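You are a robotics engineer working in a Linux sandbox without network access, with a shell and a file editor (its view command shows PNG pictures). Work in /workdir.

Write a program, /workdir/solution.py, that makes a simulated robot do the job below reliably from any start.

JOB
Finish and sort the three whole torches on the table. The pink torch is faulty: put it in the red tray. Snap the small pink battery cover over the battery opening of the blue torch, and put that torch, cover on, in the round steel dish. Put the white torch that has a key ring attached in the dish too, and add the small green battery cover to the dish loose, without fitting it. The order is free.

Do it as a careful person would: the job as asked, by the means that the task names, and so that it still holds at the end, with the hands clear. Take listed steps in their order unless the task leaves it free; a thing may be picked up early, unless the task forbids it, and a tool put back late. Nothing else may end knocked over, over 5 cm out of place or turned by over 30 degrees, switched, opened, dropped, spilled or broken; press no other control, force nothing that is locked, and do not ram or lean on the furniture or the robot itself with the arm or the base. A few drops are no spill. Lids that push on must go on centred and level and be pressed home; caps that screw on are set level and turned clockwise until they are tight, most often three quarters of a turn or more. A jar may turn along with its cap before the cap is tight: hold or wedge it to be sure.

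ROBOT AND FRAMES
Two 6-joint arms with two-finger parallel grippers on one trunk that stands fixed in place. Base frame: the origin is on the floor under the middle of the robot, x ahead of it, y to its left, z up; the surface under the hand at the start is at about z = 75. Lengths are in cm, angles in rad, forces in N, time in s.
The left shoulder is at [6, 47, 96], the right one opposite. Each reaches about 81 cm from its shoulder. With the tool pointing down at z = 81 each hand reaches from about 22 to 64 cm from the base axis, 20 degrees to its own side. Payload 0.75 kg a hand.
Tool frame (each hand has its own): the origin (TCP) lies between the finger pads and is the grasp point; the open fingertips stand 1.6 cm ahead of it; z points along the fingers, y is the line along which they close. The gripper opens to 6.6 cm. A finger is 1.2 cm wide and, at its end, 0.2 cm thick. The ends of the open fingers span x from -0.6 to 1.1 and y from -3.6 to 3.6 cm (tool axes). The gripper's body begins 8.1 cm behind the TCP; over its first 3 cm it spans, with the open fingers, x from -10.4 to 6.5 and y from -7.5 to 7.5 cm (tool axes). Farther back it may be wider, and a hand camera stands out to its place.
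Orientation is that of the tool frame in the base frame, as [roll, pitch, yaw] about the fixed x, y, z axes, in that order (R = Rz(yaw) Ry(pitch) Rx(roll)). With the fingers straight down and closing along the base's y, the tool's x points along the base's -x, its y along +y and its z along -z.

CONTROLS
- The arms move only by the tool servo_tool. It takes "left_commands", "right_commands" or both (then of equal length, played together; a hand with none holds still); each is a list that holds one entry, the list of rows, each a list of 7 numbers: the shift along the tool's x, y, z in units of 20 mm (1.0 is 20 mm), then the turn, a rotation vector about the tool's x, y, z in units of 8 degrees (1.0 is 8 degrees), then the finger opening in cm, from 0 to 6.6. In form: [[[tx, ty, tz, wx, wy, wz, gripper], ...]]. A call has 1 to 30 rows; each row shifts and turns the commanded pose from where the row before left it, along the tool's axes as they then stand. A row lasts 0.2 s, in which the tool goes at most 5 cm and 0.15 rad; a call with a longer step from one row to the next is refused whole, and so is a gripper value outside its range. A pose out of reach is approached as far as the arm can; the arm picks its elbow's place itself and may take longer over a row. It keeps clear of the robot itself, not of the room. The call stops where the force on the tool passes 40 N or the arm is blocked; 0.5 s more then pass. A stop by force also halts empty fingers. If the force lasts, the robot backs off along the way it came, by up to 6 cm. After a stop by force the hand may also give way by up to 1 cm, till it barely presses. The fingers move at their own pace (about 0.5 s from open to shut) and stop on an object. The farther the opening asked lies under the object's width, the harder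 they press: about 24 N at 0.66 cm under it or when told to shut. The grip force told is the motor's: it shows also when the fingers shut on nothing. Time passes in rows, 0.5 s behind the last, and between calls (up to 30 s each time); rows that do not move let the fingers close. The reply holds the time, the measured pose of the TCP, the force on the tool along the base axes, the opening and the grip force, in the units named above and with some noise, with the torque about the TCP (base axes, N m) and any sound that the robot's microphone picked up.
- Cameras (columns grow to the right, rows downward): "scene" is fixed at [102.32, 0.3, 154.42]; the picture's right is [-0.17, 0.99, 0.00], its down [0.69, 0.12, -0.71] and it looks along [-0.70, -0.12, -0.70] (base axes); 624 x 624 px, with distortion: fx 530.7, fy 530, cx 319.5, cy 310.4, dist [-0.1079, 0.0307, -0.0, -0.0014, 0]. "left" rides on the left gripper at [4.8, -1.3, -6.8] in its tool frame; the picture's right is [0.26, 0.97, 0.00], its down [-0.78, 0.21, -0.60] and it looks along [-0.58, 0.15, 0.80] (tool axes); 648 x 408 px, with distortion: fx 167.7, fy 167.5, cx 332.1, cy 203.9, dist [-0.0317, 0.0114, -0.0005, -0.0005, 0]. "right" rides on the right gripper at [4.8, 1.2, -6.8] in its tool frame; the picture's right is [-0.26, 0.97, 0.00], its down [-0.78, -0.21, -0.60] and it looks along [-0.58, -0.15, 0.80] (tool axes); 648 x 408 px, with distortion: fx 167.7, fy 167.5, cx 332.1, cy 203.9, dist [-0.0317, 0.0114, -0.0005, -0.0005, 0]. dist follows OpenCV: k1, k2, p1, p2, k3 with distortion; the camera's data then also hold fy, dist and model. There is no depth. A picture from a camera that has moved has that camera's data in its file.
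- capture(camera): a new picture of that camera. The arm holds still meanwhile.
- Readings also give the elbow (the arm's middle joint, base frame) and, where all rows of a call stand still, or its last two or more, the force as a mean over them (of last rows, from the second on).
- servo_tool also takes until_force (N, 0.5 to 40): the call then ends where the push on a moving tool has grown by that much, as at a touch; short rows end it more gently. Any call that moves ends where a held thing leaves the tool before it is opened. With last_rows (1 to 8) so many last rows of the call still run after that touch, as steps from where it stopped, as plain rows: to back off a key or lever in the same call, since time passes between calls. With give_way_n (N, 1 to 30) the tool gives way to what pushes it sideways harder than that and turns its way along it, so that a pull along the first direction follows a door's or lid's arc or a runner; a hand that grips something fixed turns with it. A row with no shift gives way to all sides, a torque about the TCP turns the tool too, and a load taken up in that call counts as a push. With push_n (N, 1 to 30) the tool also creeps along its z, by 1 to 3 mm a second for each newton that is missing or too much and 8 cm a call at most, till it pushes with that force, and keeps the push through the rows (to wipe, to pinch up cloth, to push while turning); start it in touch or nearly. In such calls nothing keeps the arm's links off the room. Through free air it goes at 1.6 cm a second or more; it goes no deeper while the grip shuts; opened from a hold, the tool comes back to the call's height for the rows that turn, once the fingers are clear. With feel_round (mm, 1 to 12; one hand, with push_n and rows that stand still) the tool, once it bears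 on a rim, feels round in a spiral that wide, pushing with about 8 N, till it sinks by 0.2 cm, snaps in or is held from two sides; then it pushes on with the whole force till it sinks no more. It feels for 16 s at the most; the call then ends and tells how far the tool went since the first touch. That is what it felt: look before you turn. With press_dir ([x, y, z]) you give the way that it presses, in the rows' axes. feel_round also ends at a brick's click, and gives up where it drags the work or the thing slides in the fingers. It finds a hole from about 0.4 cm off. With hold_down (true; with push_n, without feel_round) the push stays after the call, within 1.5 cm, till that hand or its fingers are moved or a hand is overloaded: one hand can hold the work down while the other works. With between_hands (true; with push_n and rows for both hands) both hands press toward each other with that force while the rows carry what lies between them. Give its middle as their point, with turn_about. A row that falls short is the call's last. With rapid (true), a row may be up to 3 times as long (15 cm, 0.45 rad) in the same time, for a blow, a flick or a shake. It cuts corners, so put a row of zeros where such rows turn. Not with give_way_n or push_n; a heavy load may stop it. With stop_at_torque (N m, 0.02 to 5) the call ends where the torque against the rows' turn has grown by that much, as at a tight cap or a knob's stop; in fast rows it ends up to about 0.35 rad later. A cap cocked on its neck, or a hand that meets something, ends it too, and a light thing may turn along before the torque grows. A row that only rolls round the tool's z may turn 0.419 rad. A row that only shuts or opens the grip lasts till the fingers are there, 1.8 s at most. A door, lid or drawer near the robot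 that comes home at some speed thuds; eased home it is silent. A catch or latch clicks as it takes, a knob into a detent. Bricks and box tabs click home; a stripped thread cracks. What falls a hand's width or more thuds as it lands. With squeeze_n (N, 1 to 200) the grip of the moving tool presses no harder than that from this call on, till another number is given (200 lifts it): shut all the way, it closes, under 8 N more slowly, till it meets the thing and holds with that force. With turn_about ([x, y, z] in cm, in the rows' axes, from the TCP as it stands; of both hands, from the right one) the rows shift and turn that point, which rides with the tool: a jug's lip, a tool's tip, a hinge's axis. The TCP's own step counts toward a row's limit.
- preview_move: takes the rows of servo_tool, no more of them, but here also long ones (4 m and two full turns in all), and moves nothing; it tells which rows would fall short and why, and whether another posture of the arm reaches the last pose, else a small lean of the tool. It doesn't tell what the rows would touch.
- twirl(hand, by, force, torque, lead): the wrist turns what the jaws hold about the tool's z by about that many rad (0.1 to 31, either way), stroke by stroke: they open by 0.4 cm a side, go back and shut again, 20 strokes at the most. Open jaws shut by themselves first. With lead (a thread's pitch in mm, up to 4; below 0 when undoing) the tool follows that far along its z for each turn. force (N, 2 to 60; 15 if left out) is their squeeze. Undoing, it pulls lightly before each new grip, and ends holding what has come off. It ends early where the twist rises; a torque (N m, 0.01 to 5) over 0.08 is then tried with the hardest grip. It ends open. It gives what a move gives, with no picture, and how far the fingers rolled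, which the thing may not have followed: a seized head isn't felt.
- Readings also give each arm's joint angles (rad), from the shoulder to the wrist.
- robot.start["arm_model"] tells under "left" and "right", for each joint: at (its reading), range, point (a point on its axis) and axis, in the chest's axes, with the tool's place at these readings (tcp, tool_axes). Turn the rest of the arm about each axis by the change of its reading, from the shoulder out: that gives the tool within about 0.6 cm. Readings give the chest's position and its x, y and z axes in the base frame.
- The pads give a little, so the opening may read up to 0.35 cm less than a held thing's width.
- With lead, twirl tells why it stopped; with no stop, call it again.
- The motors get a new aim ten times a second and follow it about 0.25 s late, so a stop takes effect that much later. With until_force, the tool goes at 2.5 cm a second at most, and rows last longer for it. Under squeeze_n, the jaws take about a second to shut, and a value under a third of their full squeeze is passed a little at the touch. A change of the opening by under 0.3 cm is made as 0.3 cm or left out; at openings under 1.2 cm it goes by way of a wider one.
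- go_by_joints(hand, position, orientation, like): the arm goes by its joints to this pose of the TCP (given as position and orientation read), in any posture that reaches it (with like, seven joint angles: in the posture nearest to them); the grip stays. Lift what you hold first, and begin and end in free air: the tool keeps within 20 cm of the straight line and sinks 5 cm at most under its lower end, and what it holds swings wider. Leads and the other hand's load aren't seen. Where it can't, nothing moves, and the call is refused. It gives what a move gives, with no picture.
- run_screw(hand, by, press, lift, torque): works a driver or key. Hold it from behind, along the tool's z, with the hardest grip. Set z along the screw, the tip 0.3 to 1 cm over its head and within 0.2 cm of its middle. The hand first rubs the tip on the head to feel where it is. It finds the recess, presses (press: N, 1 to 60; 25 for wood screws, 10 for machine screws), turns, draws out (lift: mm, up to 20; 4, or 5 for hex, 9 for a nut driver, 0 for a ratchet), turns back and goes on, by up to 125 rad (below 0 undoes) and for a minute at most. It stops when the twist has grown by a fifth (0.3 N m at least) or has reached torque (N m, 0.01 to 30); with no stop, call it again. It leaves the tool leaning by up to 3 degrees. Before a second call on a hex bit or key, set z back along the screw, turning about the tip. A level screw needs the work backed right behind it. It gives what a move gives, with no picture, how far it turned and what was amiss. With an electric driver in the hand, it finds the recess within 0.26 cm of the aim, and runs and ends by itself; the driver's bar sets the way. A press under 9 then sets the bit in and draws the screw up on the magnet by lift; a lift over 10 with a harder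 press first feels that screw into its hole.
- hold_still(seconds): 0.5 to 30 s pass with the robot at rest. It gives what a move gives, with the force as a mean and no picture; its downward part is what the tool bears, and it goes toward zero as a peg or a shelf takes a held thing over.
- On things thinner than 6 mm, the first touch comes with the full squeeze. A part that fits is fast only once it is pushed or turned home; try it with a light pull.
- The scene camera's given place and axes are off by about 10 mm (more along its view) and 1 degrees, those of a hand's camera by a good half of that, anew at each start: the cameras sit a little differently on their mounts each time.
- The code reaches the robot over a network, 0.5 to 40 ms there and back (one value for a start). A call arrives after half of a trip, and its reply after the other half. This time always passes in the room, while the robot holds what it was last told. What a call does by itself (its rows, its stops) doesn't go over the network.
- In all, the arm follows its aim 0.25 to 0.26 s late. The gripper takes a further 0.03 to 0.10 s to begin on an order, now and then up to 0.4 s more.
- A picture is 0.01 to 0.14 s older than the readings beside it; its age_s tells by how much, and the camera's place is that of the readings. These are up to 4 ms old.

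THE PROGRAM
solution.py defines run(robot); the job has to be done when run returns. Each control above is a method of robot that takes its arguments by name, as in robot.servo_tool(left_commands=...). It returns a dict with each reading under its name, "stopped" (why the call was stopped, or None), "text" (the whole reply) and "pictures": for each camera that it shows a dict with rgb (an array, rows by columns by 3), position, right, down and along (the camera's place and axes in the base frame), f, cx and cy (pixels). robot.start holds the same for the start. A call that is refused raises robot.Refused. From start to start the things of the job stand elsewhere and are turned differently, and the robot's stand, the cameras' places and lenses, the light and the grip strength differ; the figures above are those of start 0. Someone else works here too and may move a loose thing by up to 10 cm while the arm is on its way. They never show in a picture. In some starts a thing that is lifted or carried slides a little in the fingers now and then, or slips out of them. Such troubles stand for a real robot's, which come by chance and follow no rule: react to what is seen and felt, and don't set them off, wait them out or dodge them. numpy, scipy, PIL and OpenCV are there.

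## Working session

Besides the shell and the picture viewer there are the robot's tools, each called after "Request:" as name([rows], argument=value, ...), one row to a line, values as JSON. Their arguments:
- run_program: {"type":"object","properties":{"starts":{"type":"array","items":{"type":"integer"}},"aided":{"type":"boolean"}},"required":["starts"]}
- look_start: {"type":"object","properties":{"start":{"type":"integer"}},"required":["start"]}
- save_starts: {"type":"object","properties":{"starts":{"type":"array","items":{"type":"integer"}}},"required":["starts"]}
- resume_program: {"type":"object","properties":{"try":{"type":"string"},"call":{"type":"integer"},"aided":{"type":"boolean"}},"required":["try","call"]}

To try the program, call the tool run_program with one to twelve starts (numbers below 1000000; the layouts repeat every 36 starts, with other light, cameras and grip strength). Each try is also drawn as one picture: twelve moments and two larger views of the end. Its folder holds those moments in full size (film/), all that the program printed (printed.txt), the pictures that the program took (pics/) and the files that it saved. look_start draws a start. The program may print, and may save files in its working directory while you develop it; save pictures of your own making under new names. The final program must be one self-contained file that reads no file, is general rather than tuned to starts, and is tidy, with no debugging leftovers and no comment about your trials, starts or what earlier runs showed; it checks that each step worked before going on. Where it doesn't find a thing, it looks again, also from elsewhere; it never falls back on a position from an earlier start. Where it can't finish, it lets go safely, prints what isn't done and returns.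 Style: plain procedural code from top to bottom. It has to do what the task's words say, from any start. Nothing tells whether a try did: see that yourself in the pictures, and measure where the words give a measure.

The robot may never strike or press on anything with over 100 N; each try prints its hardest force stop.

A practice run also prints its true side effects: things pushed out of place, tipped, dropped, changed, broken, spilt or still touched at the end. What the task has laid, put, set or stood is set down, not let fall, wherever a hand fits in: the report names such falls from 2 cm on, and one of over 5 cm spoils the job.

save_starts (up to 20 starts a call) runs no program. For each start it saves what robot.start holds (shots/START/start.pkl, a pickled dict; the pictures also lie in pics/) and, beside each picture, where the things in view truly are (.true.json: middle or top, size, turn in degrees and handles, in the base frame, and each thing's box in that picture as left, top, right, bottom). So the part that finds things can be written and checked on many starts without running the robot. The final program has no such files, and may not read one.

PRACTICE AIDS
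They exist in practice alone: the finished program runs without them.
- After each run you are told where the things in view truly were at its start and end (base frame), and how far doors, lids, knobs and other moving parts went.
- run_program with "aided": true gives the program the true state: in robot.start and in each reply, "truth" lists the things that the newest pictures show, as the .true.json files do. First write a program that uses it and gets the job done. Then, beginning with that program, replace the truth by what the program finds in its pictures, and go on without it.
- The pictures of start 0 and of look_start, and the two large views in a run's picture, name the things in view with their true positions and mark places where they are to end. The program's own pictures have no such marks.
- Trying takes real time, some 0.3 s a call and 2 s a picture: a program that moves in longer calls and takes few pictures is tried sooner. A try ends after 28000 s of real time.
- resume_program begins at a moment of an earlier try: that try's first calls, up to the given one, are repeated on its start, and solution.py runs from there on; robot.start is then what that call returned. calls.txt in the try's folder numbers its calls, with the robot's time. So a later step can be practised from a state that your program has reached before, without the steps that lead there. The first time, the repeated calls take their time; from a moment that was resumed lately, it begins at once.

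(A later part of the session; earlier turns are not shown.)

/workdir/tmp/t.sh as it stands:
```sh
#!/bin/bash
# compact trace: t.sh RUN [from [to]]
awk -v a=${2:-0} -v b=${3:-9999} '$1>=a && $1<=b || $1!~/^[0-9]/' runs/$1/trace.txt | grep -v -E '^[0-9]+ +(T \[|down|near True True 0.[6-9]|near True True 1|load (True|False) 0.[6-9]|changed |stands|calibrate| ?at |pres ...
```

```bash
cd /workdir; cat dev/act.py
```

```text
# ---------------------------------------------------------------- finding, taking and setting down

def is_taken_for_another(world, thing, pose, merit):
    """Whether a sighting is rather another thing of the job, or a look-alike that has twice been ruled out."""
    for other in world["things"].values():
        if other is not thing and other["pose"] is not None and "flat" in other and "flat" in thing:
            if other["length"] >= thing["length"] and distance(other["pose"], pose) < 2.2:
                return other["colour"] == thing["colour"] or thing["colour"] == "white"
    return sum(distance(place, pose) < 2 and merit < most + 0.08 for most, place in thing["misses"]) >= 2


def sight(world, view, thing, middle=(46, -3), reach=(29, 47)):
    """Takes the thing's pose from a picture; tells whether it was there."""
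    found = search(view, thing, middle, reach)
    trace("  sight", thing["name"], *[(round(merit, 2), pose if k == 0 else pose[:2, 3]) for k, (merit, pose) in enumerate(found)])
    for merit, pose in found:
        if merit > thing["merit"] and not is_taken_for_another(world, thing, pose, merit):
            thing["pose"] = pose
            thing["misses"] += 2 * [other for other in found if other[0] < merit - 0.08]
            return True
    return False


def find(world, thing):
    """Looks for a thing all over the table: with the scene camera, then with the hands from several places."""
    free = [arm for arm in world["arms"] if not arm["load"]]
    for arm in free:
        park(arm)
    if sight(world, scene_view(world), thing):
        return True
    for arm in free:
        side = 1 if arm["side"] == "left" else -1
        for x, y in ((30, 26), (48, 22), (48, 4), (30, 6)):
            move(arm, hand([x, y * side, 98], -0.5 * side))
            if sight(world, look(world, arm), thing, (x + 6, (y - 3) * side), 17):
                park(arm)
                return True
        park(arm)
    thing["pose"], thing["misses"] = None, [miss for miss in thing["misses"] if miss[0] < 1]
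    return False


def confirm(world, arm, thing):
    """Measures a thing from close above; forgets its pose if it isn't where it was thought to be."""
    view = look(world, arm)
    if is_on_lens(thing["pose"]):
        pose, merit = refit(view, thing, thing["pose"])
        found = merit > 0.42
    else:
        merit, pose = identify(view, thing, thing["pose"][:2, 3])
        found = merit > 0.6
    trace("confirm", thing["name"], round(merit, 2), view["located"], pose)
    if not found:
        thing["misses"].append((1, thing["pose"]))
    thing["pose"] = pose if found else None
    return found


def withdraw(arm):
    """Backs the open fingers away from where they are."""
    now = tool_pose(arm)
    if not move(arm, backed(now, 4), raised(backed(now, 6), 3)):
        move(arm, raised(tool_pose(arm), 8))


def still_holds(arm):
    """Whether the load is still between the fingers; if not, the hand is cleared and the thing counts as lost."""
    load = arm["load"]
    if load and arm["opening"] > 0.55 * load["width"]:
        load["thing"]["pose"] = tool_pose(arm) @ load["pose"]
        return True
    if load:
        trace("lost", load["thing"]["name"], arm["opening"])
        load["thing"]["pose"], arm["load"] = None, None
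        set_grip(arm, load["width"] + 1.5)
        withdraw(arm)
    return False


def make_way(world, arm):
    """Parks the other hand, unless it holds something."""
    for other in world["arms"]:
        if other is not arm and not other["load"]:
            park(other)


def pick(world, arm, thing, styles):
    """Takes a thing in the best of the styles, looking at it again and again on the way; tells whether it is held."""
    make_way(world, arm)
    for glance in range(3):
        grip = best_grip(arm, thing, thing["pose"], styles, obstacles(world, thing))[1]
        if grip is None:
            return False
        hover = backed(thing["pose"] @ grip["tool"], HOVER)
        if glance and np.linalg.norm(gap(tool_pose(arm), hover) * [1, 1, 1, 10, 10, 10]) < 2.5:
            break
        arm["grip"] = grip["opening"]
        if not (move(arm, hover) and confirm(world, arm, thing)):
            return False
    trace("pick", arm["side"], thing["name"], str(grip["style"]), round(grip["width"], 2))
    arm["grip"] = grip["opening"]
    for back in (3.5, 0.9 if thing["flat"] else 0.4):
        through = settle(arm, backed(thing["pose"] @ grip["tool"], back), moves=2)
        view = look(world, arm)
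        pose, share = refit(view, thing, thing["pose"])
        trace(" near", through, view["located"], round(share, 2), pose)
        if not through or share < 0.4 or np.linalg.norm(pose[:3, 3] - thing["pose"][:3, 3]) > 0.8:
            thing["pose"] = None
            withdraw(arm)
            return False
        thing["pose"] = pose
    tool = thing["pose"] @ grip["tool"]
    if thing["flat"]:
        thing["hollow up"] = hollowness(view, thing["pose"]) > 0.03
        trace(" hollow", round(hollowness(view, thing["pose"]), 3))
        through = settle(arm, raised(tool, 0.4), moves=2) and move(arm, raised(tool, -0.25))
        relax(arm)
    else:
        through = settle(arm, tool, 0.1)
    trace(" at", gap(tool_pose(arm), tool))
    if not through:
        thing["pose"] = None
        withdraw(arm)
    return through and take_hold(arm, thing, grip)


def take_hold(arm, thing, grip):
    """Shuts the fingers, which squares the thing up between them; tells whether they stand as wide as it is."""
    slip = gap(inv(grip["tool"]), inv(tool_pose(arm)) @ thing["pose"]) * [1, 0, 1, 0, 1, 0]
    set_grip(arm, 0)
    arm["load"] = dict(grip, thing=thing, pose=nudged(inv(grip["tool"]), slip))
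    trace(" shut", arm["opening"], round(grip["width"], 2), slip)
    if abs(arm["opening"] + 0.15 - grip["width"]) > 0.15 + 0.25 * grip["width"]:
        let_go(arm)
        thing["pose"] = None
    return still_holds(arm)


def let_go(arm, room=0.9):
    set_grip(arm, arm["opening"] + room)
    arm["load"] = None
    withdraw(arm)


def measure_load(world, arm, image=None):
    """Looks, and finds how the load has slid, pivoted and rolled between the pads.
    Returns the picture, posed in the tool's frame, and the share of the load's outline found in it."""
    load, view = arm["load"], dict(look(world, arm), pose=arm["mount"])
    axis = load["pose"][:3, 0] * [1, 0, 1] / np.linalg.norm(load["pose"][::2, 0])
    jaws = frame(load["pose"][:3, 3], np.column_stack([axis, [0, 1, 0], np.cross(axis, [0, 1, 0])]))
    shape, flat = load["thing"]["shape"], load["thing"]["flat"]
    roll = 0.15 if shape is OPEN_TORCH and load["rest"] is STANDING else 0.002
    pose, share = fit_pose(shape, inv(jaws) @ load["pose"], [dict(view, pose=inv(jaws) @ arm["mount"])],
                           image or load["thing"]["image"],
                           [0.4, 0.03, 0.05 if flat else 0.25, roll, 0.02 if flat else 0.15, 0.004], (10, 5, 3, 2, 2))
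    trace(" load", view["located"], round(share, 2), gap(np.eye(4), load["tool"] @ jaws @ pose))
    if share > 0.45:
        load["pose"] = jaws @ pose
    return view, share


def carry_over(arm, goal):
    """Lifts the load and carries it to above a tool pose; tells whether it got there in the fingers."""
    lifted = [raised(pose, max(TABLE + CARRY - lowest_point(arm["load"], pose), 0)) for pose in (tool_pose(arm), goal)]
    through = move(arm, *lifted)
    return still_holds(arm) and through


def lower_onto(world, arm, pose):
    """Carries the load to a pose on the table and keeps hold of it; tells whether it got there."""
    if pose is None or not carry_over(arm, pose @ inv(arm["load"]["pose"])):
        return False
    for height in (1.0, 0.05):
        measure_load(world, arm)
        settle(arm, raised(pose @ inv(arm["load"]["pose"]), height), 0.1)
        if not still_holds(arm):
            return False
    return True


def set_down(world, arm, places):
    """Sets the load down at the best of some places, or else right below; tells whether that went as planned."""
    load = arm["load"]
    pose = place_on_table(world, arm, places)
    trace("set down", load["thing"]["name"], pose)
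    planned = lower_onto(world, arm, pose)
    if arm["load"]:
        if not planned:
            move(arm, raised(tool_pose(arm), TABLE + 0.3 - lowest_point(load, tool_pose(arm))))
            load["thing"]["pose"] = None
        move(arm, raised(tool_pose(arm), -0.2))
        relax(arm)
        let_go(arm, 2.2)
    if planned and load["rest"] is STANDING and not is_on_lens(pose):
        load["thing"]["pose"] = None                # a torch doesn't keep its balance on its narrow side
    load["thing"]["misses"] = []
    return planned


def put_back(world, arm):
    """Frees a hand."""
    if still_holds(arm):
        set_down(world, arm, table_places(world, arm["load"]["thing"], arm["load"]["rest"]))


def easiest_arm(world, thing, arms, styles):
    """The cost of taking a thing where it is, and the arm that does it best."""
    tree = obstacles(world, thing)
    return min(((best_grip(arm, thing, thing["pose"], styles, tree)[0], arm) for arm in arms), key=lambda pair: pair[0])


def draw_clear(world, cover):
    """Draws a cover away from a wall that leaves no room for a finger, with the fingertips pressed on its back.
    Tells whether there was such a wall."""
    tree, middle = obstacles(world, cover), cover["pose"][:3, 3]
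    room, nearest = tree.query(middle + [0, 0, 2])
    away = (middle - tree.data[nearest]) * [1, 1, 0]
    away /= np.linalg.norm(away)
    tools = [hand(middle + 0.2 * away + [0, 0, COVER_TOP + TIP], np.arctan2(away[1], away[0]) + swing) for swing in (0, np.pi)]
    best = cheapest(approach(arm, tool, hand_points(0.7), tree) for arm in world["arms"] for tool in tools)
    if room > 3.5 or best is None:
        return False
    arm, tool = best[1][0]
    trace("draw", arm["side"], round(best[0], 1), round(room, 1), tool, away)
    make_way(world, arm)
    arm["grip"], cover["pose"] = 0.7, None
    for back in (HOVER, 3.5, 0.8):
        if not settle(arm, backed(tool, back), moves=2):
            break
        look(world, arm)
    else:
        pressing = raised(tool, -0.5)
        move(arm, tool, pressing, frame((5 - room) * away) @ pressing, step=0.5)
        trace(" drawn", gap(tool, tool_pose(arm)), arm["force"])
    withdraw(arm)
    return True


def bring_in_reach(world, thing, arms, styles, places):
    """Sees to it that one of these arms can take a thing in one of these styles: where that is awkward, it is
    first moved to the best of places(). Returns that arm, or None."""
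    any_style = BY_THE_EDGES if thing["flat"] else BY_THE_HEAD
    for moved in range(4):
        if thing["pose"] is None and not find(world, thing):
            return None
        cost, arm = easiest_arm(world, thing, arms, styles)
        helping_cost, helper = easiest_arm(world, thing, world["arms"], any_style)
        trace("reach", thing["name"], round(cost, 1), round(helping_cost, 1))
        if thing["flat"] and helping_cost > 4 and moved < 2 and draw_clear(world, thing):
            continue
        if cost < min(helping_cost + 4 * (moved + 1), OUT_OF_REACH):
            return arm
        if not (pick(world, helper, thing, any_style) and set_down(world, helper, places())):
            return None
    return None


def put_in(world, arm, vessel, aside):
    """Sets the load down in a vessel, which is looked at again just before; tells whether it was let go there."""
    seen_at = None
    for _ in range(4):
        if vessel["pose"] is None and not find(world, vessel):
            return False
        goal = place_in_vessel(world, arm, vessel, aside)
        trace("put in", arm["load"]["thing"]["name"], goal)
        if goal is None or not carry_over(arm, goal):
            return False
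        if (stands_there(look(world, arm), vessel) or stands_there(scene_view(world), vessel)
                or seen_at is not None and distance(seen_at, vessel["pose"]) < 0.7):
            break
        seen_at, vessel["pose"] = vessel["pose"], None
        if not carry_over(arm, frame([*(MIDDLE - goal[:2, 3]), 0]) @ goal):
            return False
    else:
        return False
    move(arm, raised(goal, 3.8), raised(goal, 2.7))
    look(world, arm)
    for height in (2.7, 2.1, 1.5, 1.0, 0.5, 0):
        move(arm, raised(goal, height))
        trace(" down", height, gap(tool_pose(arm), raised(goal, height)), arm["force"], arm["opening"])
        if height < 2.5 and tool_pose(arm)[2, 3] - goal[2, 3] - height > 0.3:       # it has landed on something
            relax(arm)
            break
    if not still_holds(arm):
        return False
    let_go(arm)
    return True
```

```bash
cd /workdir; cat dev/plan.py dev/see.py
```

```text
# ---------------------------------------------------------------- planning grips and places
# A grip style is (bearing, pitch, roll, place): the way from the thing's +x in which the hand's camera lies, the
# lean of the fingers toward the thing's +x and toward its +y (all in degrees), and the x at which they take it.

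BY_THE_HEAD = [(bearing, pitch, side * roll, place + 0.005 * abs(pitch))       # clear of the torch's button
               for bearing, place in ((0, 2.4), (180, 2.2)) for pitch in (0, 15, -15, 30, -30)
               for side, roll in [(1, 0), *product((1, -1), (8, 15, 21, 26, 30, 34, 38, 42))]]
BY_THE_EDGES = [*product((0, 180), (0, 12, -12, 24, -24), [0], [-0.2])]
FROM_TAIL = [(0, 40, 0, -1.1)]                   # leaves the battery opening free for the other hand
FROM_SQUARE_END = [(180, -24, 0, -0.2)]          # faces that grip
UPENDING = [*product([0], (24, 32, 40), [0], [-1.1]), *product([180], (44, 52), [0], [-1.1])]     # onto the lens
OVERTURNING = [(180, -42, 0, 0.8), (0, 42, 0, -0.8)]       # grips in which a cover can be stood on end
HOVER = 9.0                                      # how far back the hand looks before it takes a thing
CARRY = 4.7                                      # height of a carried thing's lowest point
FLOOR = 0.4                                      # height of the vessels' floors
OUT_OF_REACH = 100.0                             # the cost of a pose that can't be had
MIDDLE = np.array([32.0, -2.0])                  # both arms reach here with ease
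TRUNK_EDGE = np.array([17.5, 83.3])              # x and z of the upper front edge of the robot's trunk


def hand_points(opening):
    """Points on the fingers and on the gripper's body, in the tool frame."""
    fingers = [(x, side * (opening / 2 + y), TIP - back) for back in np.arange(0, 9.7, 0.6) for side in (-1, 1)
               for x in np.linspace(-0.5 - min(0.35 * back, 2), 0.5 + 0.17 * back, 3)
               for y in (0, min(0.2 + 0.45 * back, 3))]
    rail = [(x, y, -8.1) for x in (-4, -2, 0, 2.5) for y in np.linspace(-7.5, 7.5, 11)]
    housing = [(x, y, -8.1) for x in np.linspace(-10.4, 6.5, 13) for y in np.linspace(-3, 3, 5)]
    housing += [(-10.4, y, z) for z in (-9.5, -11) for y in np.linspace(-3, 3, 5)]
    return np.array(fingers + rail + housing)


def rest_of(thing, pose):
    """The way of resting that comes nearest to a pose; for a torch on its lens, standing."""
    return STANDING if is_on_lens(pose) else max(thing["rests"], key=lambda rest: rest[2, :3] @ pose[2, :3])


def make_grip(thing, pose, style):
    """The tool's pose in the thing's frame for a grip style, with the thing's width and the opening to come with."""
    rest = rest_of(thing, pose)
    bearing, pitch, roll = np.radians(style[:3])
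    facing = turn([roll, 0, 0]) @ hand(np.zeros(3), bearing + np.pi, [pitch, 0])[:3, :3]
    tool = frame(carry(rest, [style[3], 0, 0.12]), facing)
    skin = carry(inv(tool) @ rest, thing["shape"]["skin"])
    width = np.ptp(skin[np.abs(skin[:, 0]) < 0.8, 1])
    opening = width + 1.4 - abs(roll)
    tool = backed(tool, 0.7)
    lowest = carry(tool, [(x, y * (opening / 2 + 0.2), TIP) for x in (-0.5, 0.5) for y in (-1, 1)])[:, 2].min()
    tool = backed(tool, max((0 if thing["flat"] else 0.25 - 0.4 * abs(roll)) - lowest, 0) / -tool[2, 2])
    return {"tool": inv(rest) @ tool, "width": width, "opening": opening, "rest": rest, "style": style,
            "cost": 1.5 * pitch ** 2 + 10 * roll ** 2}


def is_within(thing, vessel):
    return thing["pose"] is not None and vessel["pose"] is not None and distance(thing["pose"], vessel["pose"]) < 5


def obstacles(world, besides, target=None):
    """A search tree over the known things and the hands that hold one, besides one thing.
    A vessel counts as filled to its rim unless it is the target or has that thing in it."""
    clouds = [np.zeros((1, 3))]
    for thing in world["things"].values():
        if thing["pose"] is not None and thing is not besides:
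            clouds.append(carry(thing["pose"], thing["shape"]["skin"]))
            if "mouth" in thing["shape"] and thing is not target and not is_within(besides, thing):
                clouds.append(carry(thing["pose"], thing["shape"]["mouth"]))
    for arm in world["arms"]:
        if arm["load"] and arm["load"]["thing"] is not besides:
            clouds.append(carry(tool_pose(arm), hand_points(arm["opening"])))
    return cKDTree(np.vstack(clouds))


def crowding(tree, points, margin):
    """The cost of points that come within a margin of the obstacles; the closest one counts most."""
    closeness = np.maximum(1 - tree.query(points, distance_upper_bound=margin)[0] / margin, 0)
    return float((closeness ** 2).sum() + 12 * closeness.max() ** 3)


def pose_cost(arm, pose, points, tree):
    """How awkward a tool pose is: far out, crowded, or with the gripper's body over the table's outskirts."""
    body = carry(pose, points)
    off_trunk = np.linalg.norm(np.maximum(body[:, ::2] - TRUNK_EDGE, 0), axis=1).min()
    if stretch(arm, pose) > 0.985 or off_trunk < 0.8 or body[points[:, 2] < -2, 2].min() < TABLE + 0.8:
        return OUT_OF_REACH
    outlying = np.linalg.norm(carry(pose, [-10, 0, -8])[:2] - MIDDLE) - np.linalg.norm(pose[:2, 3] - MIDDLE)
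    return ((max(stretch(arm, pose) - 0.89, 0) / 0.06) ** 2 + max(3 - off_trunk, 0) ** 2
            + 0.02 * (outlying + 16) + crowding(tree, body, 1.0))


def cheapest(options):
    """Of (cost, pairs of an arm and a tool pose, anything) the cheapest whose poses the joints can take, or None."""
    for option in sorted((option for option in options if option[0] < OUT_OF_REACH), key=lambda option: option[0]):
        if all(joints_for(arm, pose) is not None for arm, pose in option[1]):
            return option
    return None


def approach(arm, tool, points, tree):
    """The cost of taking a thing with the tool at a pose, and the poses that the arm needs for it."""
    hover = backed(tool, HOVER)
    cost = pose_cost(arm, tool, points, tree)
    if cost < OUT_OF_REACH and pose_cost(arm, hover, points, tree) >= OUT_OF_REACH:
        cost = OUT_OF_REACH
    return cost, [(arm, tool), (arm, hover), (arm, raised(tool, CARRY))]


def best_grip(arm, thing, pose, styles, tree):
    """The cost of the best of these styles for taking a thing at a pose, and that grip."""
    options = []
    for style in styles:
        grip = make_grip(thing, pose, style)
        cost, needs = approach(arm, pose @ grip["tool"], hand_points(grip["opening"]), tree)
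        options.append((cost + grip["cost"], needs, grip))
    best = cheapest(options)
    return (best[0], best[2]) if best else (OUT_OF_REACH, None)


def lowest_point(load, tool):
    return carry(tool @ load["pose"], load["thing"]["shape"]["skin"])[:, 2].min()


def table_places(world, thing, rest, yaws=ALL_ROUND[::2], next_step=lambda pose, tree: (0, [])):
    """Options for a thing's pose on free spots in front of the robot; next_step tells the cost of what is to
    follow there, and the tool poses that it needs."""
    tree, places = obstacles(world, thing), []
    for spot in level_grid((28, -20), (7, 17), 2.0, TABLE).reshape(-1, 3):
        room = tree.query(spot + [0, 0, 2])[0]
        for yaw in yaws if room > 0.5 * thing["length"] + 1.2 else ():
            pose = on_table(*spot[:2], yaw) @ rest
            cost, needs = next_step(pose, tree)
            places.append((cost + 0.04 * np.linalg.norm(spot[:2] - MIDDLE) + 0.2 * max(7 - room, 0), needs, pose))
    return [place for place in places if place[0] < OUT_OF_REACH]


def places_to_take(world, thing, rest, arm, style):
    """Options for a thing's pose at which an arm can then take it in a style, even if it turns a little."""
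    grip = make_grip(thing, rest, style)
    points = hand_points(grip["opening"] + 1)

    def taking(pose, tree):
        costs, needs = zip(*(approach(arm, nudged(pose, [0, 0, 0, 0, 0, swing]) @ grip["tool"], points, tree)
                             for swing in (0, -0.4, 0.4)))
        return max(costs), sum(needs, [])

    return table_places(world, thing, rest, ALL_ROUND, taking)


def place_on_table(world, arm, places):
    """The one of these places at which the arm best sets its load down, or None."""
    load = arm["load"]
    tree, points, options = obstacles(world, load["thing"]), hand_points(arm["opening"] + 2), []
    for cost, needs, pose in places:
        tool = pose @ inv(load["pose"])
        own_cost, own_needs = approach(arm, tool, points, tree)
        turning = np.linalg.norm(gap(tool_pose(arm), tool)[3:])
        options.append((cost + own_cost + 0.1 * turning, own_needs + needs, pose))
    best = cheapest(options)
    return best[2] if best else None


def place_in_vessel(world, arm, vessel, aside):
    """The tool pose for setting the load down in a vessel, pointing away from the arm and `aside` (cm) of the
    middle, or None where the arm doesn't reach it."""
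    load = arm["load"]
    tree, points, options = obstacles(world, load["thing"], vessel), hand_points(arm["opening"] + 0.6), []
    middle = vessel["pose"][:2, 3]
    outward = middle - arm["chain"]["points"][0, :2]
    outward /= np.linalg.norm(outward)
    across = np.array([-outward[1], outward[0]])
    yaw, lean = yaw_and_lean(load["rest"] @ load["tool"])
    for swing in ALL_ROUND:
        for kept, extra in ((1, 0), (0.65, 0), (0.3, 0), (0.3, 0.15), (0.3, 0.3), (0, 0), (0, 0.45)):
            tool = hand(np.zeros(3), yaw + swing, kept * turn([0, 0, swing])[:2, :2] @ lean + extra * outward)
            pose = tool @ load["pose"]
            height = TABLE + FLOOR + 0.2 - lowest_point(load, tool)
            fall = height + pose[2, 3] - TABLE - FLOOR - load["thing"]["level"]
            astray = 3 * (pose[:2, 0] @ across) ** 2 + 0.15 * abs(wrapped(yaw + swing - yaw_and_lean(tool_pose(arm))[0])) + 1.5 * max(fall - 0.4, 0) ** 2
            for step in ((0, 0), (0.8, 0), (-0.8, 0), (0, 0.6), (0, -0.6)) if astray < 6 else ():
                spot = middle + step[0] * outward + (aside + step[1]) * across
                tool = frame([*(spot - pose[:2, 3]), height], tool[:3, :3])
                cost = pose_cost(arm, tool, points, tree) + astray + 0.3 * np.linalg.norm(step)
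                cost += 0.3 * crowding(tree, carry(tool @ load["pose"], load["thing"]["shape"]["skin"]), 0.5)
                options.append((cost, [(arm, tool), (arm, raised(tool, CARRY))], tool))
    best = cheapest(options)
    return best[2] if best else None


# ---------------------------------------------------------------- looking with a hand

def snap_view(arm):
    """A picture from the hand's camera, posed as the arm believes."""
    view = make_view(arm["robot"].capture(camera=arm["side"])["pictures"][arm["side"]])
    arm["read"] = view["given"] @ inv(arm["given mount"])
    solved = solve_joints(arm["chain"], arm["read"], arm["joints"])
    arm["joints"] = arm["joints"] if solved is None else solved
    view["given"], view["pose"] = arm["read"] @ arm["mount"], tool_pose(arm) @ arm["mount"]
    return view


def look(world, arm):
    """A picture located on the table's print, which also tells where the tool truly is."""
    view = snap_view(arm)
    believed = view["pose"]
    nearest = sorted(world["map"][1:], key=lambda other: np.linalg.norm(other["pose"][:2, 3] - believed[:2, 3]))[:1]
    for search in (1.5, 4.0):
        view["pose"] = believed
        view["located"] = locate(view, world["map"][:1] + nearest, search) >= 25
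        if view["located"]:
            arm["drift"] = gap(arm["read"], view["pose"] @ inv(arm["mount"]))
            return view
    view["pose"] = believed
    return view


def scene_view(world):
    view = make_view(world["robot"].capture(camera="scene")["pictures"]["scene"])
    view["pose"] = world["map"][0]["pose"]
    return view


def park(arm):
    """Takes a hand up and aside, where it hides nothing from the scene camera."""
    place = hand([28, 36 if arm["side"] == "left" else -38, 100], 0)
    if np.linalg.norm(gap(tool_pose(arm), place)[:3]) > 4:
        now = tool_pose(arm)
        clear = raised(now, max(TABLE + 14 - now[2, 3], 0.1))
        if not move(arm, clear, place):
            move(arm, place)


def calibrate(arm):
    """Finds the camera's place on the gripper from the fingers, held up against the wall."""
    side = 1 if arm["side"] == "left" else -1
    fits = []
    for lean in ([0.85, -0.52 * side], [1.05, -0.3 * side], [0.7, -0.8 * side]):
        move(arm, hand([48, 20 * side, 103], -0.55 * side, lean))
        shots = []
        for opening in (2.5, WIDE):
            set_grip(arm, opening)
            shots.append((snap_view(arm), arm["opening"]))
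        fits.append(fit_mount(shots, arm["given mount"]))
        trace("calibrate", arm["side"], round(fits[-1][1], 2))
        if fits[-1][1] > 0.6:
            break
    arm["mount"] = max(fits, key=lambda fit: fit[1])[0]


def survey(world):
    """Calibrates both hands, and ties pictures from them and from the scene camera into one map."""
    scene = make_view(world["robot"].start["pictures"]["scene"])
    views = [scene]
    for arm, side in zip(world["arms"], (1, -1)):
        move(arm, hand([30, 24 * side, 102], 0))
    for arm, side in zip(world["arms"], (1, -1)):
        calibrate(arm)
        for x, y, z in ((46, 16, 95), (32, 8, 92), (32, 30, 95)):
            move(arm, hand([x, y * side, z], -0.5 * side))
            view = snap_view(arm)
            if locate(view, [scene], 6) >= 30:
                views.append(view)
        park(arm)
    adjust(views, [(2.0, 0.015)] + [(0.4, 0.08)] * (len(views) - 1))
    world["map"] = views
```

```bash
cd /workdir; cat dev/find.py dev/arm.py
```

```text
# ---------------------------------------------------------------- finding things

def silhouette(shape, pose, eye, level, cell, half):
    """How a shape looks from the eye, drawn on a level in a grid of that cell size round the shape's origin."""
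    image = np.zeros((2 * half + 1,) * 2, np.uint8)
    for shade, points in shape["parts"]:
        outward = carry(pose, points) - eye
        flat = (eye + outward * ((level - eye[2]) / outward[:, 2:]))[:, :2] - pose[:2, 3]
        hull = cv2.convexHull(np.int32((flat[:, ::-1] / cell + half) * 16))
        cv2.fillConvexPoly(image, hull, int(255 * shade), cv2.LINE_8, 4)
    return image.astype(np.float32) / 255


def match_silhouettes(view, thing, middle, reach):
    """How well the thing's colour and silhouette match within reach (cm) of a place.
    Returns a grid of places, and the scores by way of resting, yaw and place."""
    masks, colour, cell = colour_masks(view), thing["colour"], thing["cell"]
    level, half = TABLE + thing["level"], int(0.5 * thing["length"] / cell) + 10
    count = np.int32(np.multiply(reach, [1, 1]) / cell) + half
    grid = level_grid(np.array(middle[:2]) - count * cell, 2 * count + 1, cell, level)
    pixels = project(view, grid)
    seen = np.float32(inside(view, pixels))
    own = sample(masks[colour], pixels) * seen
    image = own if colour in ("white", "pale", "red") else own + sample(masks["burnt"], pixels) * seen
    spot = (int(thing["length"] / 2 / cell),) * 2
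    tinted = cv2.blur(own, spot) > 0.12 * cv2.blur(image, spot)
    disc = cv2.getStructuringElement(cv2.MORPH_ELLIPSE, (9, 9))
    scores = []
    for rest in thing["rests"]:
        for yaw in thing["yaws"]:
            drawn = silhouette(thing["shape"], on_table(*middle[:2], yaw) @ rest, view["pose"][:3, 3], level, cell, half)
            near = cv2.dilate(np.float32(drawn > 0), disc)
            near /= near.sum()
            drawn -= (drawn * near).sum()
            mean, square, product = (cv2.filter2D(source, -1, kernel) for source, kernel in
                                     ((image, near), (image ** 2, near), (image, drawn * near)))
            spread = np.sqrt((np.maximum(square - mean ** 2, 0) + 0.01) * (drawn ** 2 * near).sum())
            scores.append((tinted * product / spread)[half:-half, half:-half])
    grid = grid[half:-half, half:-half, :2]
    return grid, np.reshape(scores, (len(thing["rests"]), len(thing["yaws"]), *grid.shape[:2]))


def identify(view, thing, place):
    """The thing's pose near a place, either end first and resting in any of its ways, and its merit (0 to 1)."""
    grid, scores = match_silhouettes(view, thing, place, 1.5)
    yaws, found = thing["yaws"], []
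    best_yaw = yaws[scores.max((0, 2, 3)).argmax()]
    for rest, by_yaw in zip(thing["rests"], scores):
        for end in (0, np.pi):
            options = by_yaw * (np.cos(yaws - best_yaw - end) > 0.8)[:, None, None]
            k, i, j = np.unravel_index(options.argmax(), options.shape)
            if options[k, i, j] > max(scores.max() - 0.15, 0):
                pose, share = refit(view, thing, on_table(*grid[i, j], yaws[k]) @ rest)
                found.append(((options[k, i, j] + share) / 2, pose))
    merit, pose = max(found, key=lambda pair: pair[0], default=(0, None))
    if merit and is_lying(pose):
        side = np.sign(pose[2, 1])
        if darkness(view, thing, pose, [-1.1, 0.8 * side, -0.55], [-1.1, 0.8 * side, 0.7]) < 0:      # the slot's side
            pose = refit(view, thing, on_table(*pose[:2, 3], heading(pose)) @ LYING[int(side > 0)])[0]
    return merit, pose


def darkness(view, thing, pose, here, there):
    """By what share one spot of a torch is darker than another."""
    spots = np.array([here, there])[:, None] + np.outer(np.linspace(-0.4, 0.4, 7), [1, 0, 0])
    first, second = sample(thing["image"](view), project(view, carry(pose, spots))).mean(1)
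    return 1 - first / (second + 1)


def hollowness(view, pose):
    """By what share a cover is darker inside than along both its edges, as it is when it lies hollow side up."""
    grid = level_grid((-0.8, -0.8), (32, 33), 0.05, 0.35)
    profile = sample(view["rgb"][..., 1].astype(np.float32) + 1, project(view, carry(pose, grid))).mean(0)
    edges = np.minimum(np.maximum.accumulate(profile), np.maximum.accumulate(profile[::-1])[::-1])
    return (1 - profile / edges)[8:-8].max()


def has_changed(before, view, thing):
    """Whether two pictures of the scene camera differ where a thing is, in a patch of a third of a cover or more."""
    grid = level_grid((-6, -6), (61, 61), 0.2, 0)
    near = np.linalg.norm(grid, axis=-1) < min(0.5 * thing["length"], 5.7)
    pixels = project(view, grid + [*thing["pose"][:2, 3], TABLE + thing["level"]])
    first, second = (sample(cv2.blur(picture["rgb"].astype(np.float32), (3, 3)), pixels) for picture in (before, view))
    trace("  changed", thing["name"], round((np.abs(first - second).max(-1) > 25)[near].sum() * 0.2 ** 2, 1))
    return (np.abs(first - second).max(-1) > 25)[near].sum() * 0.2 ** 2 > 1.4


def refit(view, thing, pose):
    """A thing's pose on the table brought onto its outline, and the share of the outline that was found."""
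    size = view["lens"][0, 0] / np.linalg.norm(view["pose"][:3, 3] - pose[:3, 3])
    return fit_pose(thing["shape"], pose, [view], thing["image"], [1, 1, 0.03, 0.02, 0.02, 0.3],
                    (max(0.5 * size, 3), 3, 2, 2))


def stands_there(view, vessel):
    """Whether a picture shows enough of a vessel's rim where the vessel is believed to be."""
    pose, share = refit(view, vessel, vessel["pose"])
    trace("  stands", vessel["name"], round(share, 2), gap(vessel["pose"], pose)[:2])
    return share > vessel["rim share"] and distance(pose, vessel["pose"]) < 0.7


def search(view, thing, middle, reach):
    """The likeliest poses of the thing within reach of a place, with their merits, best first."""
    grid, scores = match_silhouettes(view, thing, middle, reach)
    best, found = scores.max((0, 1)), []
    least = max(best.max() - 0.25, 0.45)
    while best.max() > least and len(found) < 4:
        place = grid[np.unravel_index(best.argmax(), best.shape)]
        best[np.linalg.norm(grid - place, axis=-1) < 0.7 * thing["length"]] = 0
        found.append(identify(view, thing, place))
    return sorted((pair for pair in found if pair[0] > 0.55), key=lambda pair: -pair[0])


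# ---------------------------------------------------------------- moving an arm
# The joints are soft and have friction: a joint rests `sag` off its aim, and trails it by `band`
# against the way it last went. Both are learnt while moving and taken out of the commands.
# `drift` is the step from the pose that is read to where the hand camera shows the tool to be.

STRAIGHT_DOWN = np.diag([-1.0, 1.0, -1.0])
JOINT_STEP = np.array([0.05, 0.045, 0.06, 0.09, 0.09, 0.13])      # rad in one row
WIDE = 6.6


def make_arm(robot, side, sounds):
    chain = make_chain(robot.start, side)
    arm = {"robot": robot, "side": side, "chain": chain, "joints": chain["at"], "grip": WIDE, "drift": np.zeros(6),
           "sag": np.array([0, 0.012, 0.005, 0, 0, 0]), "band": np.array([3, 17, 9, 7, 4, 3]) / 1000,
           "doubt": np.tile(np.diag([0.008, 0.004]) ** 2, (6, 1, 1)), "sounds": sounds, "load": None}
    take_readings(arm, robot.start)
    arm["aim"] = arm["read"]
    arm["mount"] = arm["given mount"] = inv(arm["read"]) @ make_view(robot.start["pictures"][side])["given"]
    return arm


def take_readings(arm, reply):
    side = arm["side"]
    arm["read"] = frame(reply[side + "_position"], Rotation.from_euler("xyz", reply[side + "_orientation"]).as_matrix())
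    angles = np.array(reply[side + "_joint angles"])[arm["chain"]["real"]]
    solved = solve_joints(arm["chain"], arm["read"], angles)
    arm["joints"] = angles if solved is None else solved
    arm["opening"], arm["force"] = reply[side + "_opening"], np.array(reply[side + "_force"])


def tool_pose(arm):
    """Where the tool truly is."""
    return nudged(arm["read"], arm["drift"])


def hand(position, yaw, lean=(0, 0)):
    """A tool pose: fingers down and turned by yaw, then leant so that they point toward lean (x, y in rad)."""
    return frame(position, turn([lean[1], -lean[0], 0]) @ turn([0, 0, yaw]) @ STRAIGHT_DOWN)


def yaw_and_lean(pose):
    along = pose[:3, 2]
    flat = np.linalg.norm(along[:2])
    lean = along[:2] / max(flat, 1e-9) * np.arctan2(flat, -along[2])
    upright = turn([-lean[1], lean[0], 0]) @ pose[:3, :3] @ STRAIGHT_DOWN
    return np.arctan2(upright[1, 0], upright[0, 0]), lean


def wrapped(angle):
    return (angle + np.pi) % (2 * np.pi) - np.pi


def raised(pose, height):
    return frame(pose[:3, 3] + [0, 0, height], pose[:3, :3])


def backed(pose, length):
    return pose @ frame([0, 0, -length])


def within_range(chain, angles, margin):
    return angles is not None and bool(np.all((angles > chain["range"][:, 0] + margin)
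                                              & (angles < chain["range"][:, 1] - margin)))


def stretch(arm, pose):
    """How far the wrist is from the shoulder at a tool pose, as a share of the straight arm."""
    shoulder, elbow, _, wrist = arm["chain"]["points"][1:5]
    back = carry(inv(arm["chain"]["tool"]), wrist)
    length = np.linalg.norm(elbow - shoulder) + np.linalg.norm(wrist - elbow)
    return np.linalg.norm(carry(pose, back) - shoulder) / length


def is_untwisted(angles):
    """Whether the wrist is bent its usual way, clear of the straight posture in which it flips."""
    return angles[4] > 0.2 and abs(angles[3]) < 1.6


def joints_for(arm, pose):
    """The joint angles for a tool pose, or None where it is out of reach."""
    chain = arm["chain"]
    if stretch(arm, pose) > 0.985:
        return None
    outward = pose[:2, 3] - chain["points"][0, :2]
    seed = np.array([np.arctan2(outward[1], outward[0]) * chain["axes"][0, 2], 0.5, 1.4, 0, 1.2, 0])
    upright = forward(chain, seed)
    seed[5] = wrapped(yaw_and_lean(pose)[0] - yaw_and_lean(upright[0])[0]) * np.sign(upright[1][5, 5])
    angles = solve_joints(chain, pose, seed)
    if angles is not None:
        angles[5] = wrapped(angles[5])
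    return angles if within_range(chain, angles, 0.12) and is_untwisted(angles) else None


def joint_path(arm, start, angles, end, step):
    """Joint angles along the straight way between two read poses, with the wrist turning whichever
    way its range allows; None where there is no such way."""
    (yaw, lean), (end_yaw, end_lean) = yaw_and_lean(start), yaw_and_lean(end)
    short = wrapped(end_yaw - yaw)
    for swing in (short, short - np.copysign(2 * np.pi, short)):
        count = int(np.ceil(max(np.linalg.norm(end[:3, 3] - start[:3, 3]) / step, abs(swing) / 0.12,
                                np.linalg.norm(end_lean - lean) / 0.07, 1)))
        path = [angles]
        for part in np.arange(1, count + 1) / count:
            pose = hand(start[:3, 3] + part * (end[:3, 3] - start[:3, 3]), yaw + part * swing,
                        lean + part * (end_lean - lean))
            solved = solve_joints(arm["chain"], pose, path[-1])
            if not (within_range(arm["chain"], solved, 0.01) or part < 0.2 and solved is not None):
                break
            pieces = int(np.ceil(max(np.max(np.abs(solved - path[-1]) / JOINT_STEP), 1)))
            path += list(np.linspace(path[-1], solved, pieces + 1)[1:])
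        else:
            return path[1:]
    return None


def rows_between(start, aims, grip):
    """servo_tool rows that take the commanded pose through the aims, and the pose after each row."""
    rows, poses = [], []
    for aim in aims:
        whole = gap(start, aim)
        count = int(np.ceil(max(np.linalg.norm(whole[:3]) / 4.8, np.linalg.norm(whole[3:]) / 0.145, 1)))
        for _ in range(count):
            step = start[:3, :3].T @ (whole / count).reshape(2, 3).T
            rows.append([*map(float, step[:, 0] / 2), *map(float, step[:, 1] / np.radians(8)), float(grip)])
            start = nudged(start, whole / count)
            poses.append(start)
    return rows, poses


def send(arm, aims):
    """Commands the aims one after the other; tells whether all were played."""
    rows, poses = rows_between(arm["aim"], aims, arm["grip"])
    for first in range(0, len(rows), 30):
        try:
            reply = arm["robot"].servo_tool(**{arm["side"] + "_commands": [rows[first:first + 30]]})
        except arm["robot"].Refused:
            return False
        take_readings(arm, reply)
        arm["aim"] = poses[:first + 30][-1]
        arm["sounds"] += [line for line in reply["text"].splitlines() if line.startswith("heard")]
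        if reply["stopped"] or "out of reach" in reply["text"]:
            arm["aim"] = arm["read"] if reply["stopped"] else forward(arm["chain"], arm["joints"] - arm["sag"])[0]
            arm["doubt"][:, 0, 0] += 0.01 ** 2
            return False
    return True


def follow(arm, path):
    """Leads the joints along a path, ahead by their friction, then eases the aims to where they rest."""
    start, anchor, way, aims = arm["joints"], arm["joints"], np.zeros(6), []
    for angles in path:
        moving = np.abs(angles - anchor) > 0.0008
        way = np.where(moving, np.sign(angles - anchor), way)
        anchor = np.where(moving, angles, anchor)
        led = angles - arm["sag"] + way * arm["band"]
        aims.append(forward(arm["chain"], led)[0])
    if not send(arm, aims + [aims[-1]] * 3 + [forward(arm["chain"], path[-1] - arm["sag"])[0]]):
        return False
    travel = min(np.abs(path[-1] - start)[:5].max(), 0.5)
    arm["doubt"] += np.diag([0.02 * travel + 0.0005, 0.004 * travel + 0.0002]) ** 2
    for joint in np.flatnonzero(way):
        sight, doubt = np.array([1, -way[joint]]), arm["doubt"][joint]
        surprise = arm["joints"][joint] - path[-1][joint]
        gain = doubt @ sight / (sight @ doubt @ sight + 0.002 ** 2)
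        arm["sag"][joint] += gain[0] * surprise
        arm["band"][joint] = max(arm["band"][joint] + gain[1] * surprise, 0.001)
        doubt -= np.outer(gain, sight @ doubt)
    return True


def move(arm, *poses, step=2.0):
    """Takes the tool through true poses in straight lines; tells whether it got through."""
    start, path = arm["read"], [arm["joints"]]
    for pose in poses:
        end = nudged(pose, -arm["drift"])
        piece = joint_path(arm, start, path[-1], end, step)
        if piece is None:
            return False
        start, path = end, path + piece
    return follow(arm, path[1:])


def settle(arm, pose, tolerance=0.08, moves=3):
    """Moves to a pose again and again until the readings agree with it; tells whether the moves got through."""
    for _ in range(moves):
        if not move(arm, pose):
            return False
        if np.linalg.norm(gap(tool_pose(arm), pose)[:3]) < tolerance:
            break
    return True


def creep(arm, pose):
    """Edges down to a nearby pose in small corrections, which friction upsets least."""
    for _ in range(12):
        miss = gap(tool_pose(arm), pose)
        if np.linalg.norm(miss[:2]) < 0.05 and miss[2] > -0.12:
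            return
        step = np.r_[0.5 * miss[:2], np.clip(0.6 * miss[2], -0.2, 0.15), 0.15 * miss[3:]]
        if not send(arm, [nudged(arm["aim"], step)]):
            return


def relax(arm):
    """Stops pushing on whatever the tool touches."""
    follow(arm, [arm["joints"]])


def set_grip(arm, opening):
    arm["grip"] = min(opening, WIDE)
    if not send(arm, [arm["aim"]] * 3):
        relax(arm)
```

```bash
cd /workdir; tmp/t.sh 055_start13 | head -150
```

```text
26 map 7
27   sight dish 0.91 <[ 49.84 -14.95  75.01] [ 1.  3. -0.]>
27   sight tray 0.9 <[39.74 28.54 75.  ] [ 1.  1. 14.]>
27   sight pink torch 0.91 <[42.42 -3.12 76.5 ] [   0.    7. -135.]>
27   sight white torch 0.89 <[ 65.21 -33.37  76.2 ] [-97.   1. -69.]> 0.6 [58.41  3.42]
27   sight blue torch 0.81 <[ 32.95 -15.88  76.5 ] [ -0.   7. -14.]> 0.57 [52.49 34.06] 0.57 [64.96 39.72]
27   sight pink cover 0.92 <[35.63  0.44 75.  ] [  0.  -0. -89.]>
27   sight green cover 0.93 <[ 24.1  -30.33  75.  ] [  0.  -1. -31.]>
27 reach pink torch 1.4 0.5
30 confirm pink torch 0.9 True <[42.55 -3.13 76.52] [  -1.    6. -135.]>
30 pick left pink torch (180, 15, 15, 2.2750000000000004) 2.67
40  shut 2.42 2.67 [ 0.06 -0.   -0.03  0.    0.1   0.  ]
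40 put in pink torch <[41.4  27.29 78.08] [164.  14. 146.]>
56   sight tray 0.84 <[39.73 28.53 75.  ] [ 2.  1. 14.]>
56   sight pink torch 0.84 <[38.45 26.44 76.2 ] [ 97.   0. -25.]>
56 SORTED pink torch True True
56 reach green cover 0.6 0.6
59 confirm green cover 0.86 True <[ 24.13 -30.3   74.99] [ -0.  -2. -32.]>
59 pick right green cover (0, -24, 0, -0.2) 1.27
65  hollow 0.0
69  shut 1.09 1.27 [ 0.05  0.   -0.05  0.    0.1   0.  ]
69 put in green cover <[ 49.44 -15.2   77.34] [-176.   25. -134.]>
85   sight dish 0.92 <[ 49.85 -14.95  75.01] [ 1.  3. -0.]>
85 SORTED green cover True True
85 reach white torch 1.0 1.0
88 confirm white torch 0.85 True <[ 65.28 -33.37  76.21] [-97.   0. -68.]>
88 pick right white torch (0, 15, 15, 2.475) 2.78
96  shut 2.47 2.78 [-0.08 -0.    0.06  0.    0.   -0.  ]
96 put in white torch <[ 50.76 -13.12  78.58] [-169.  -24.   11.]>
108   sight dish 0.89 <[ 49.84 -14.96  75.01] [ 0.  3. -0.]>
108   sight white torch 0.71 <[ 48.04 -13.21  76.5 ] [-0.  7. 32.]> 0.6 [58.42  3.42]
108 SORTED white torch True True
108 reach pink cover 100.0 0.4
111 confirm pink cover 0.95 True <[35.66  0.31 75.  ] [-0. -1. 89.]>
111 pick left pink cover (0, -12, 0, -0.2) 1.27
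116  hollow 0.003
121  shut 1.09 1.27 [ 0.01 -0.    0.02 -0.    0.1   0.  ]
121 set down pink cover <[32.  0. 75.] [ 0.  0. 90.]>
134 reach pink cover 0.8 0.4
134 reach blue torch 1.2 0.3
139 confirm blue torch 0.7 True <[ 33.05 -15.9   76.52] [  0.   6. -14.]>
139 pick right blue torch (180, 44, 0, -1.1) 2.36
142  near True True 0.56 <[ 32.96 -15.87  76.54] [  1.   6. -14.]>
145  near True True 0.3 <[ 33.03 -15.8   76.54] [  0.   6. -15.]>
149   sight blue torch 0.82 <[ 32.95 -15.88  76.5 ] [  0.   7. -14.]> 0.56 [64.96 39.74] 0.56 [52.48 34.08]
149 reach blue torch 1.2 0.3
152 confirm blue torch 0.68 True <[ 33.1  -15.91  76.51] [  0.   6. -14.]>
152 pick right blue torch (180, 44, 0, -1.1) 2.36
153 !! right hand out of reach, approached as far as the arm can: row 2 (row 2: the arm would meet the robot's body; short by 1.1 
154  near False True 0.58 <[ 33.02 -15.89  76.53] [  0.   6. -14.]>
158   sight blue torch 0.82 <[ 32.95 -15.88  76.5 ] [  0.   8. -14.]> 0.56 [64.95 39.75] 0.56 [52.47 34.05]
158 reach blue torch 1.2 0.3
161 confirm blue torch 0.66 True <[ 33.11 -15.92  76.51] [  0.   7. -14.]>
161 pick right blue torch (180, 44, 0, -1.1) 2.36
162 !! right hand out of reach, approached as far as the arm can: row 2 (row 2: the arm would meet the robot's body; short by 1.4 
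163  near False True 0.59 <[ 33.03 -15.89  76.53] [  1.   6. -14.]>
167   sight blue torch 0.82 <[ 32.95 -15.88  76.5 ] [ -0.   8. -14.]> 0.57 [64.96 39.76] 0.56 [52.49 34.06]
167 reach blue torch 1.2 0.3
170 confirm blue torch 0.65 True <[ 33.05 -15.89  76.52] [  0.   6. -14.]>
170 pick right blue torch (180, 44, 0, -1.1) 2.36
171 !! right hand out of reach, approached as far as the arm can: row 1 (row 1: the arm would meet the robot's body; short by 0.4 
172  near False True 0.59 <[ 33.05 -15.89  76.53] [  0.   6. -14.]>
176   sight blue torch 0.82 <[ 32.95 -15.88  76.5 ] [ -0.   7. -14.]> 0.57 [52.47 34.06] 0.56 [64.95 39.76]
176 reach blue torch 1.2 0.3
179 confirm blue torch 0.59 True <[ 33.05 -15.89  76.52] [  0.   6. -14.]>
182   sight blue torch 0.81 <[ 32.95 -15.88  76.5 ] [  0.   7. -14.]> 0.57 [52.51 34.08] 0.55 [64.95 39.74]
182 reach blue torch 1.2 0.3
185 confirm blue torch 0.61 True <[ 33.04 -15.89  76.52] [  0.   6. -15.]>
187 confirm blue torch 0.65 True <[ 33.09 -15.91  76.51] [  1.   6. -14.]>
187 pick right blue torch (180, 44, 0, -1.1) 2.36
190  near True True 0.49 <[ 32.99 -15.86  76.54] [  1.   6. -14.]>
193  near True True 0.27 <[ 32.95 -15.84  76.53] [  1.   6. -14.]>
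194 !! right hand out of reach, approached as far as the arm can: row 3 (row 3: the arm would meet the robot's body; short by 0.5 
198   sight blue torch 0.81 <[ 32.95 -15.88  76.5 ] [ -0.   8. -14.]> 0.56 [64.94 39.77] 0.56 [52.47 34.08]
198   sight pink cover 0.9 <[32.11 -0.24 75.  ] [ -0.  -0. -89.]>
198 SORTED blue torch False False
198 reach pink cover 100.0 0.4
201 confirm pink cover 0.94 True <[32.14 -0.34 75.01] [-0.  1. 90.]>
201 pick left pink cover (0, 0, 0, -0.2) 1.27
207  hollow 0.003
212  shut 1.12 1.27 [ 0.11 -0.    0.02  0.    0.3   0.  ]
212 set down pink cover <[32.  0. 75.] [ 0.  0. 90.]>
222 reach pink cover 0.8 0.4
222 reach blue torch 1.2 0.3
227 confirm blue torch 0.64 True <[ 33.03 -15.88  76.52] [ -0.   6. -14.]>
229 confirm blue torch 0.68 True <[ 33.11 -15.92  76.52] [  0.   6. -14.]>
229 pick right blue torch (180, 44, 0, -1.1) 2.36
232  near True True 0.48 <[ 32.96 -15.86  76.54] [  1.   6. -14.]>
235  near True True 0.28 <[ 32.83 -15.84  76.53] [  0.   6. -14.]>
236 !! right hand out of reach, approached as far as the arm can: row 2 (row 2: the arm would meet the robot's body; short by 0.4 
240   sight blue torch 0.81 <[ 32.95 -15.88  76.5 ] [ -0.   7. -14.]> 0.57 [64.95 39.77] 0.56 [52.5  34.09]
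240 reach blue torch 1.2 0.3
243 confirm blue torch 0.63 True <[ 33.04 -15.89  76.52] [  0.   6. -14.]>
245 confirm blue torch 0.66 True <[ 33.23 -15.95  76.52] [  0.   7. -14.]>
245 pick right blue torch (180, 44, 0, -1.1) 2.36
248  near True True 0.55 <[ 32.95 -15.86  76.54] [  1.   6. -14.]>
251  near True True 0.3 <[ 33.03 -15.82  76.54] [  0.   6. -15.]>
255   sight blue torch 0.81 <[ 32.95 -15.88  76.5 ] [  0.   8. -14.]> 0.56 [64.96 39.74] 0.55 [52.48 34.05]
255 reach blue torch 1.2 0.3
258 confirm blue torch 0.63 True <[ 33.01 -15.88  76.52] [ -0.   6. -14.]>
260 confirm blue torch 0.66 True <[ 33.28 -15.96  76.52] [  1.   7. -14.]>
260 pick right blue torch (180, 44, 0, -1.1) 2.36
263  near True True 0.52 <[ 32.95 -15.87  76.55] [  1.   6. -14.]>
266  near True True 0.31 <[ 33.06 -15.81  76.53] [  1.   6. -15.]>
270   sight blue torch 0.81 <[ 32.95 -15.88  76.5 ] [ -0.   7. -14.]> 0.57 [64.95 39.74] 0.55 [52.5  34.07]
270 reach blue torch 1.2 0.3
273 confirm blue torch 0.62 True <[ 33.12 -15.91  76.52] [  0.   7. -15.]>
273 pick right blue torch (180, 44, 0, -1.1) 2.36
274 !! right hand out of reach, approached as far as the arm can: row 1 (row 1: the arm would meet the robot's body; short by 0.5 
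275  near False True 0.56 <[ 33.02 -15.88  76.54] [  0.   6. -14.]>
279   sight blue torch 0.82 <[ 32.95 -15.88  76.5 ] [ -0.   7. -14.]> 0.56 [64.95 39.75]
279 reach blue torch 1.2 0.3
282 confirm blue torch 0.64 True <[ 33.05 -15.89  76.52] [  0.   6. -14.]>
282 pick right blue torch (180, 44, 0, -1.1) 2.36
285  near True True 0.53 <[ 32.95 -15.86  76.55] [  0.   6. -14.]>
288  near True True 0.31 <[ 32.92 -15.84  76.55] [  0.   5. -14.]>
292   sight blue torch 0.81 <[ 32.95 -15.88  76.5 ] [ -0.   7. -14.]> 0.56 [52.5  34.09] 0.56 [64.95 39.73]
292 reach blue torch 1.2 0.3
295 confirm blue torch 0.68 True <[ 33.08 -15.89  76.52] [  0.   6. -14.]>
295 pick right blue torch (180, 44, 0, -1.1) 2.36
298  near True True 0.53 <[ 32.96 -15.86  76.54] [  1.   6. -14.]>
301  near True True 0.31 <[ 32.97 -15.86  76.53] [  1.   6. -14.]>
305   sight blue torch 0.81 <[ 32.95 -15.88  76.5 ] [ -0.   8. -15.]> 0.58 [52.48 34.07] 0.56 [64.95 39.76]
305 SORTED blue torch False False
305 reach pink cover 0.8 0.4
305 reach blue torch 1.2 0.3
308 confirm blue torch 0.69 True <[ 33.03 -15.88  76.52] [ -0.   6. -14.]>
308 pick right blue torch (180, 44, 0, -1.1) 2.36
311  near True True 0.54 <[ 32.96 -15.86  76.54] [  0.   6. -14.]>
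314  near True True 0.29 <[ 32.96 -15.87  76.53] [  0.   5. -14.]>
318   sight blue torch 0.82 <[ 32.95 -15.88  76.5 ] [  0.   7. -14.]> 0.57 [52.51 34.08] 0.57 [64.96 39.75]
318 reach blue torch 1.2 0.3
321 confirm blue torch 0.66 True <[ 33.03 -15.89  76.52] [ -0.   6. -14.]>
321 pick right blue torch (180, 44, 0, -1.1) 2.36
322 !! right hand out of reach, approached as far as the arm can: row 1 (row 1: the arm would meet the robot's body; short by 0.4 
323  near False True 0.6 <[ 33.   -15.88  76.54] [  0.   6. -14.]>
327   sight blue torch 0.81 <[ 32.95 -15.88  76.5 ] [ -0.   7. -15.]> 0.56 [52.48 34.07] 0.56 [64.95 39.76]
327 reach blue torch 1.2 0.3
330 confirm blue torch 0.63 True <[ 33.01 -15.88  76.52] [ -0.   6. -14.]>
332 confirm blue torch 0.66 True <[ 33.08 -15.91  76.51] [  1.   6. -14.]>
332 pick right blue torch (180, 44, 0, -1.1) 2.36
335  near True True 0.53 <[ 32.96 -15.86  76.53] [  1.   6. -14.]>
338  near True True 0.28 <[ 33.03 -15.82  76.54] [  1.   6. -15.]>
342   sight blue torch 0.82 <[ 32.95 -15.88  76.5 ] [ -0.   7. -15.]> 0.57 [64.96 39.74] 0.57 [52.5  34.07]
342 reach blue torch 1.2 0.3
345 confirm blue torch 0.66 True <[ 33.05 -15.88  76.52] [  0.   6. -14.]>
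347 confirm blue torch 0.64 True <[ 33.23 -15.96  76.52] [  0.   7. -14.]>
347 pick right blue torch (180, 44, 0, -1.1) 2.36
350  near True True 0.53 <[ 32.96 -15.87  76.54] [  1.   6. -14.]>
353  near True True 0.28 <[ 32.96 -15.83  76.54] [  1.   6. -14.]>
```

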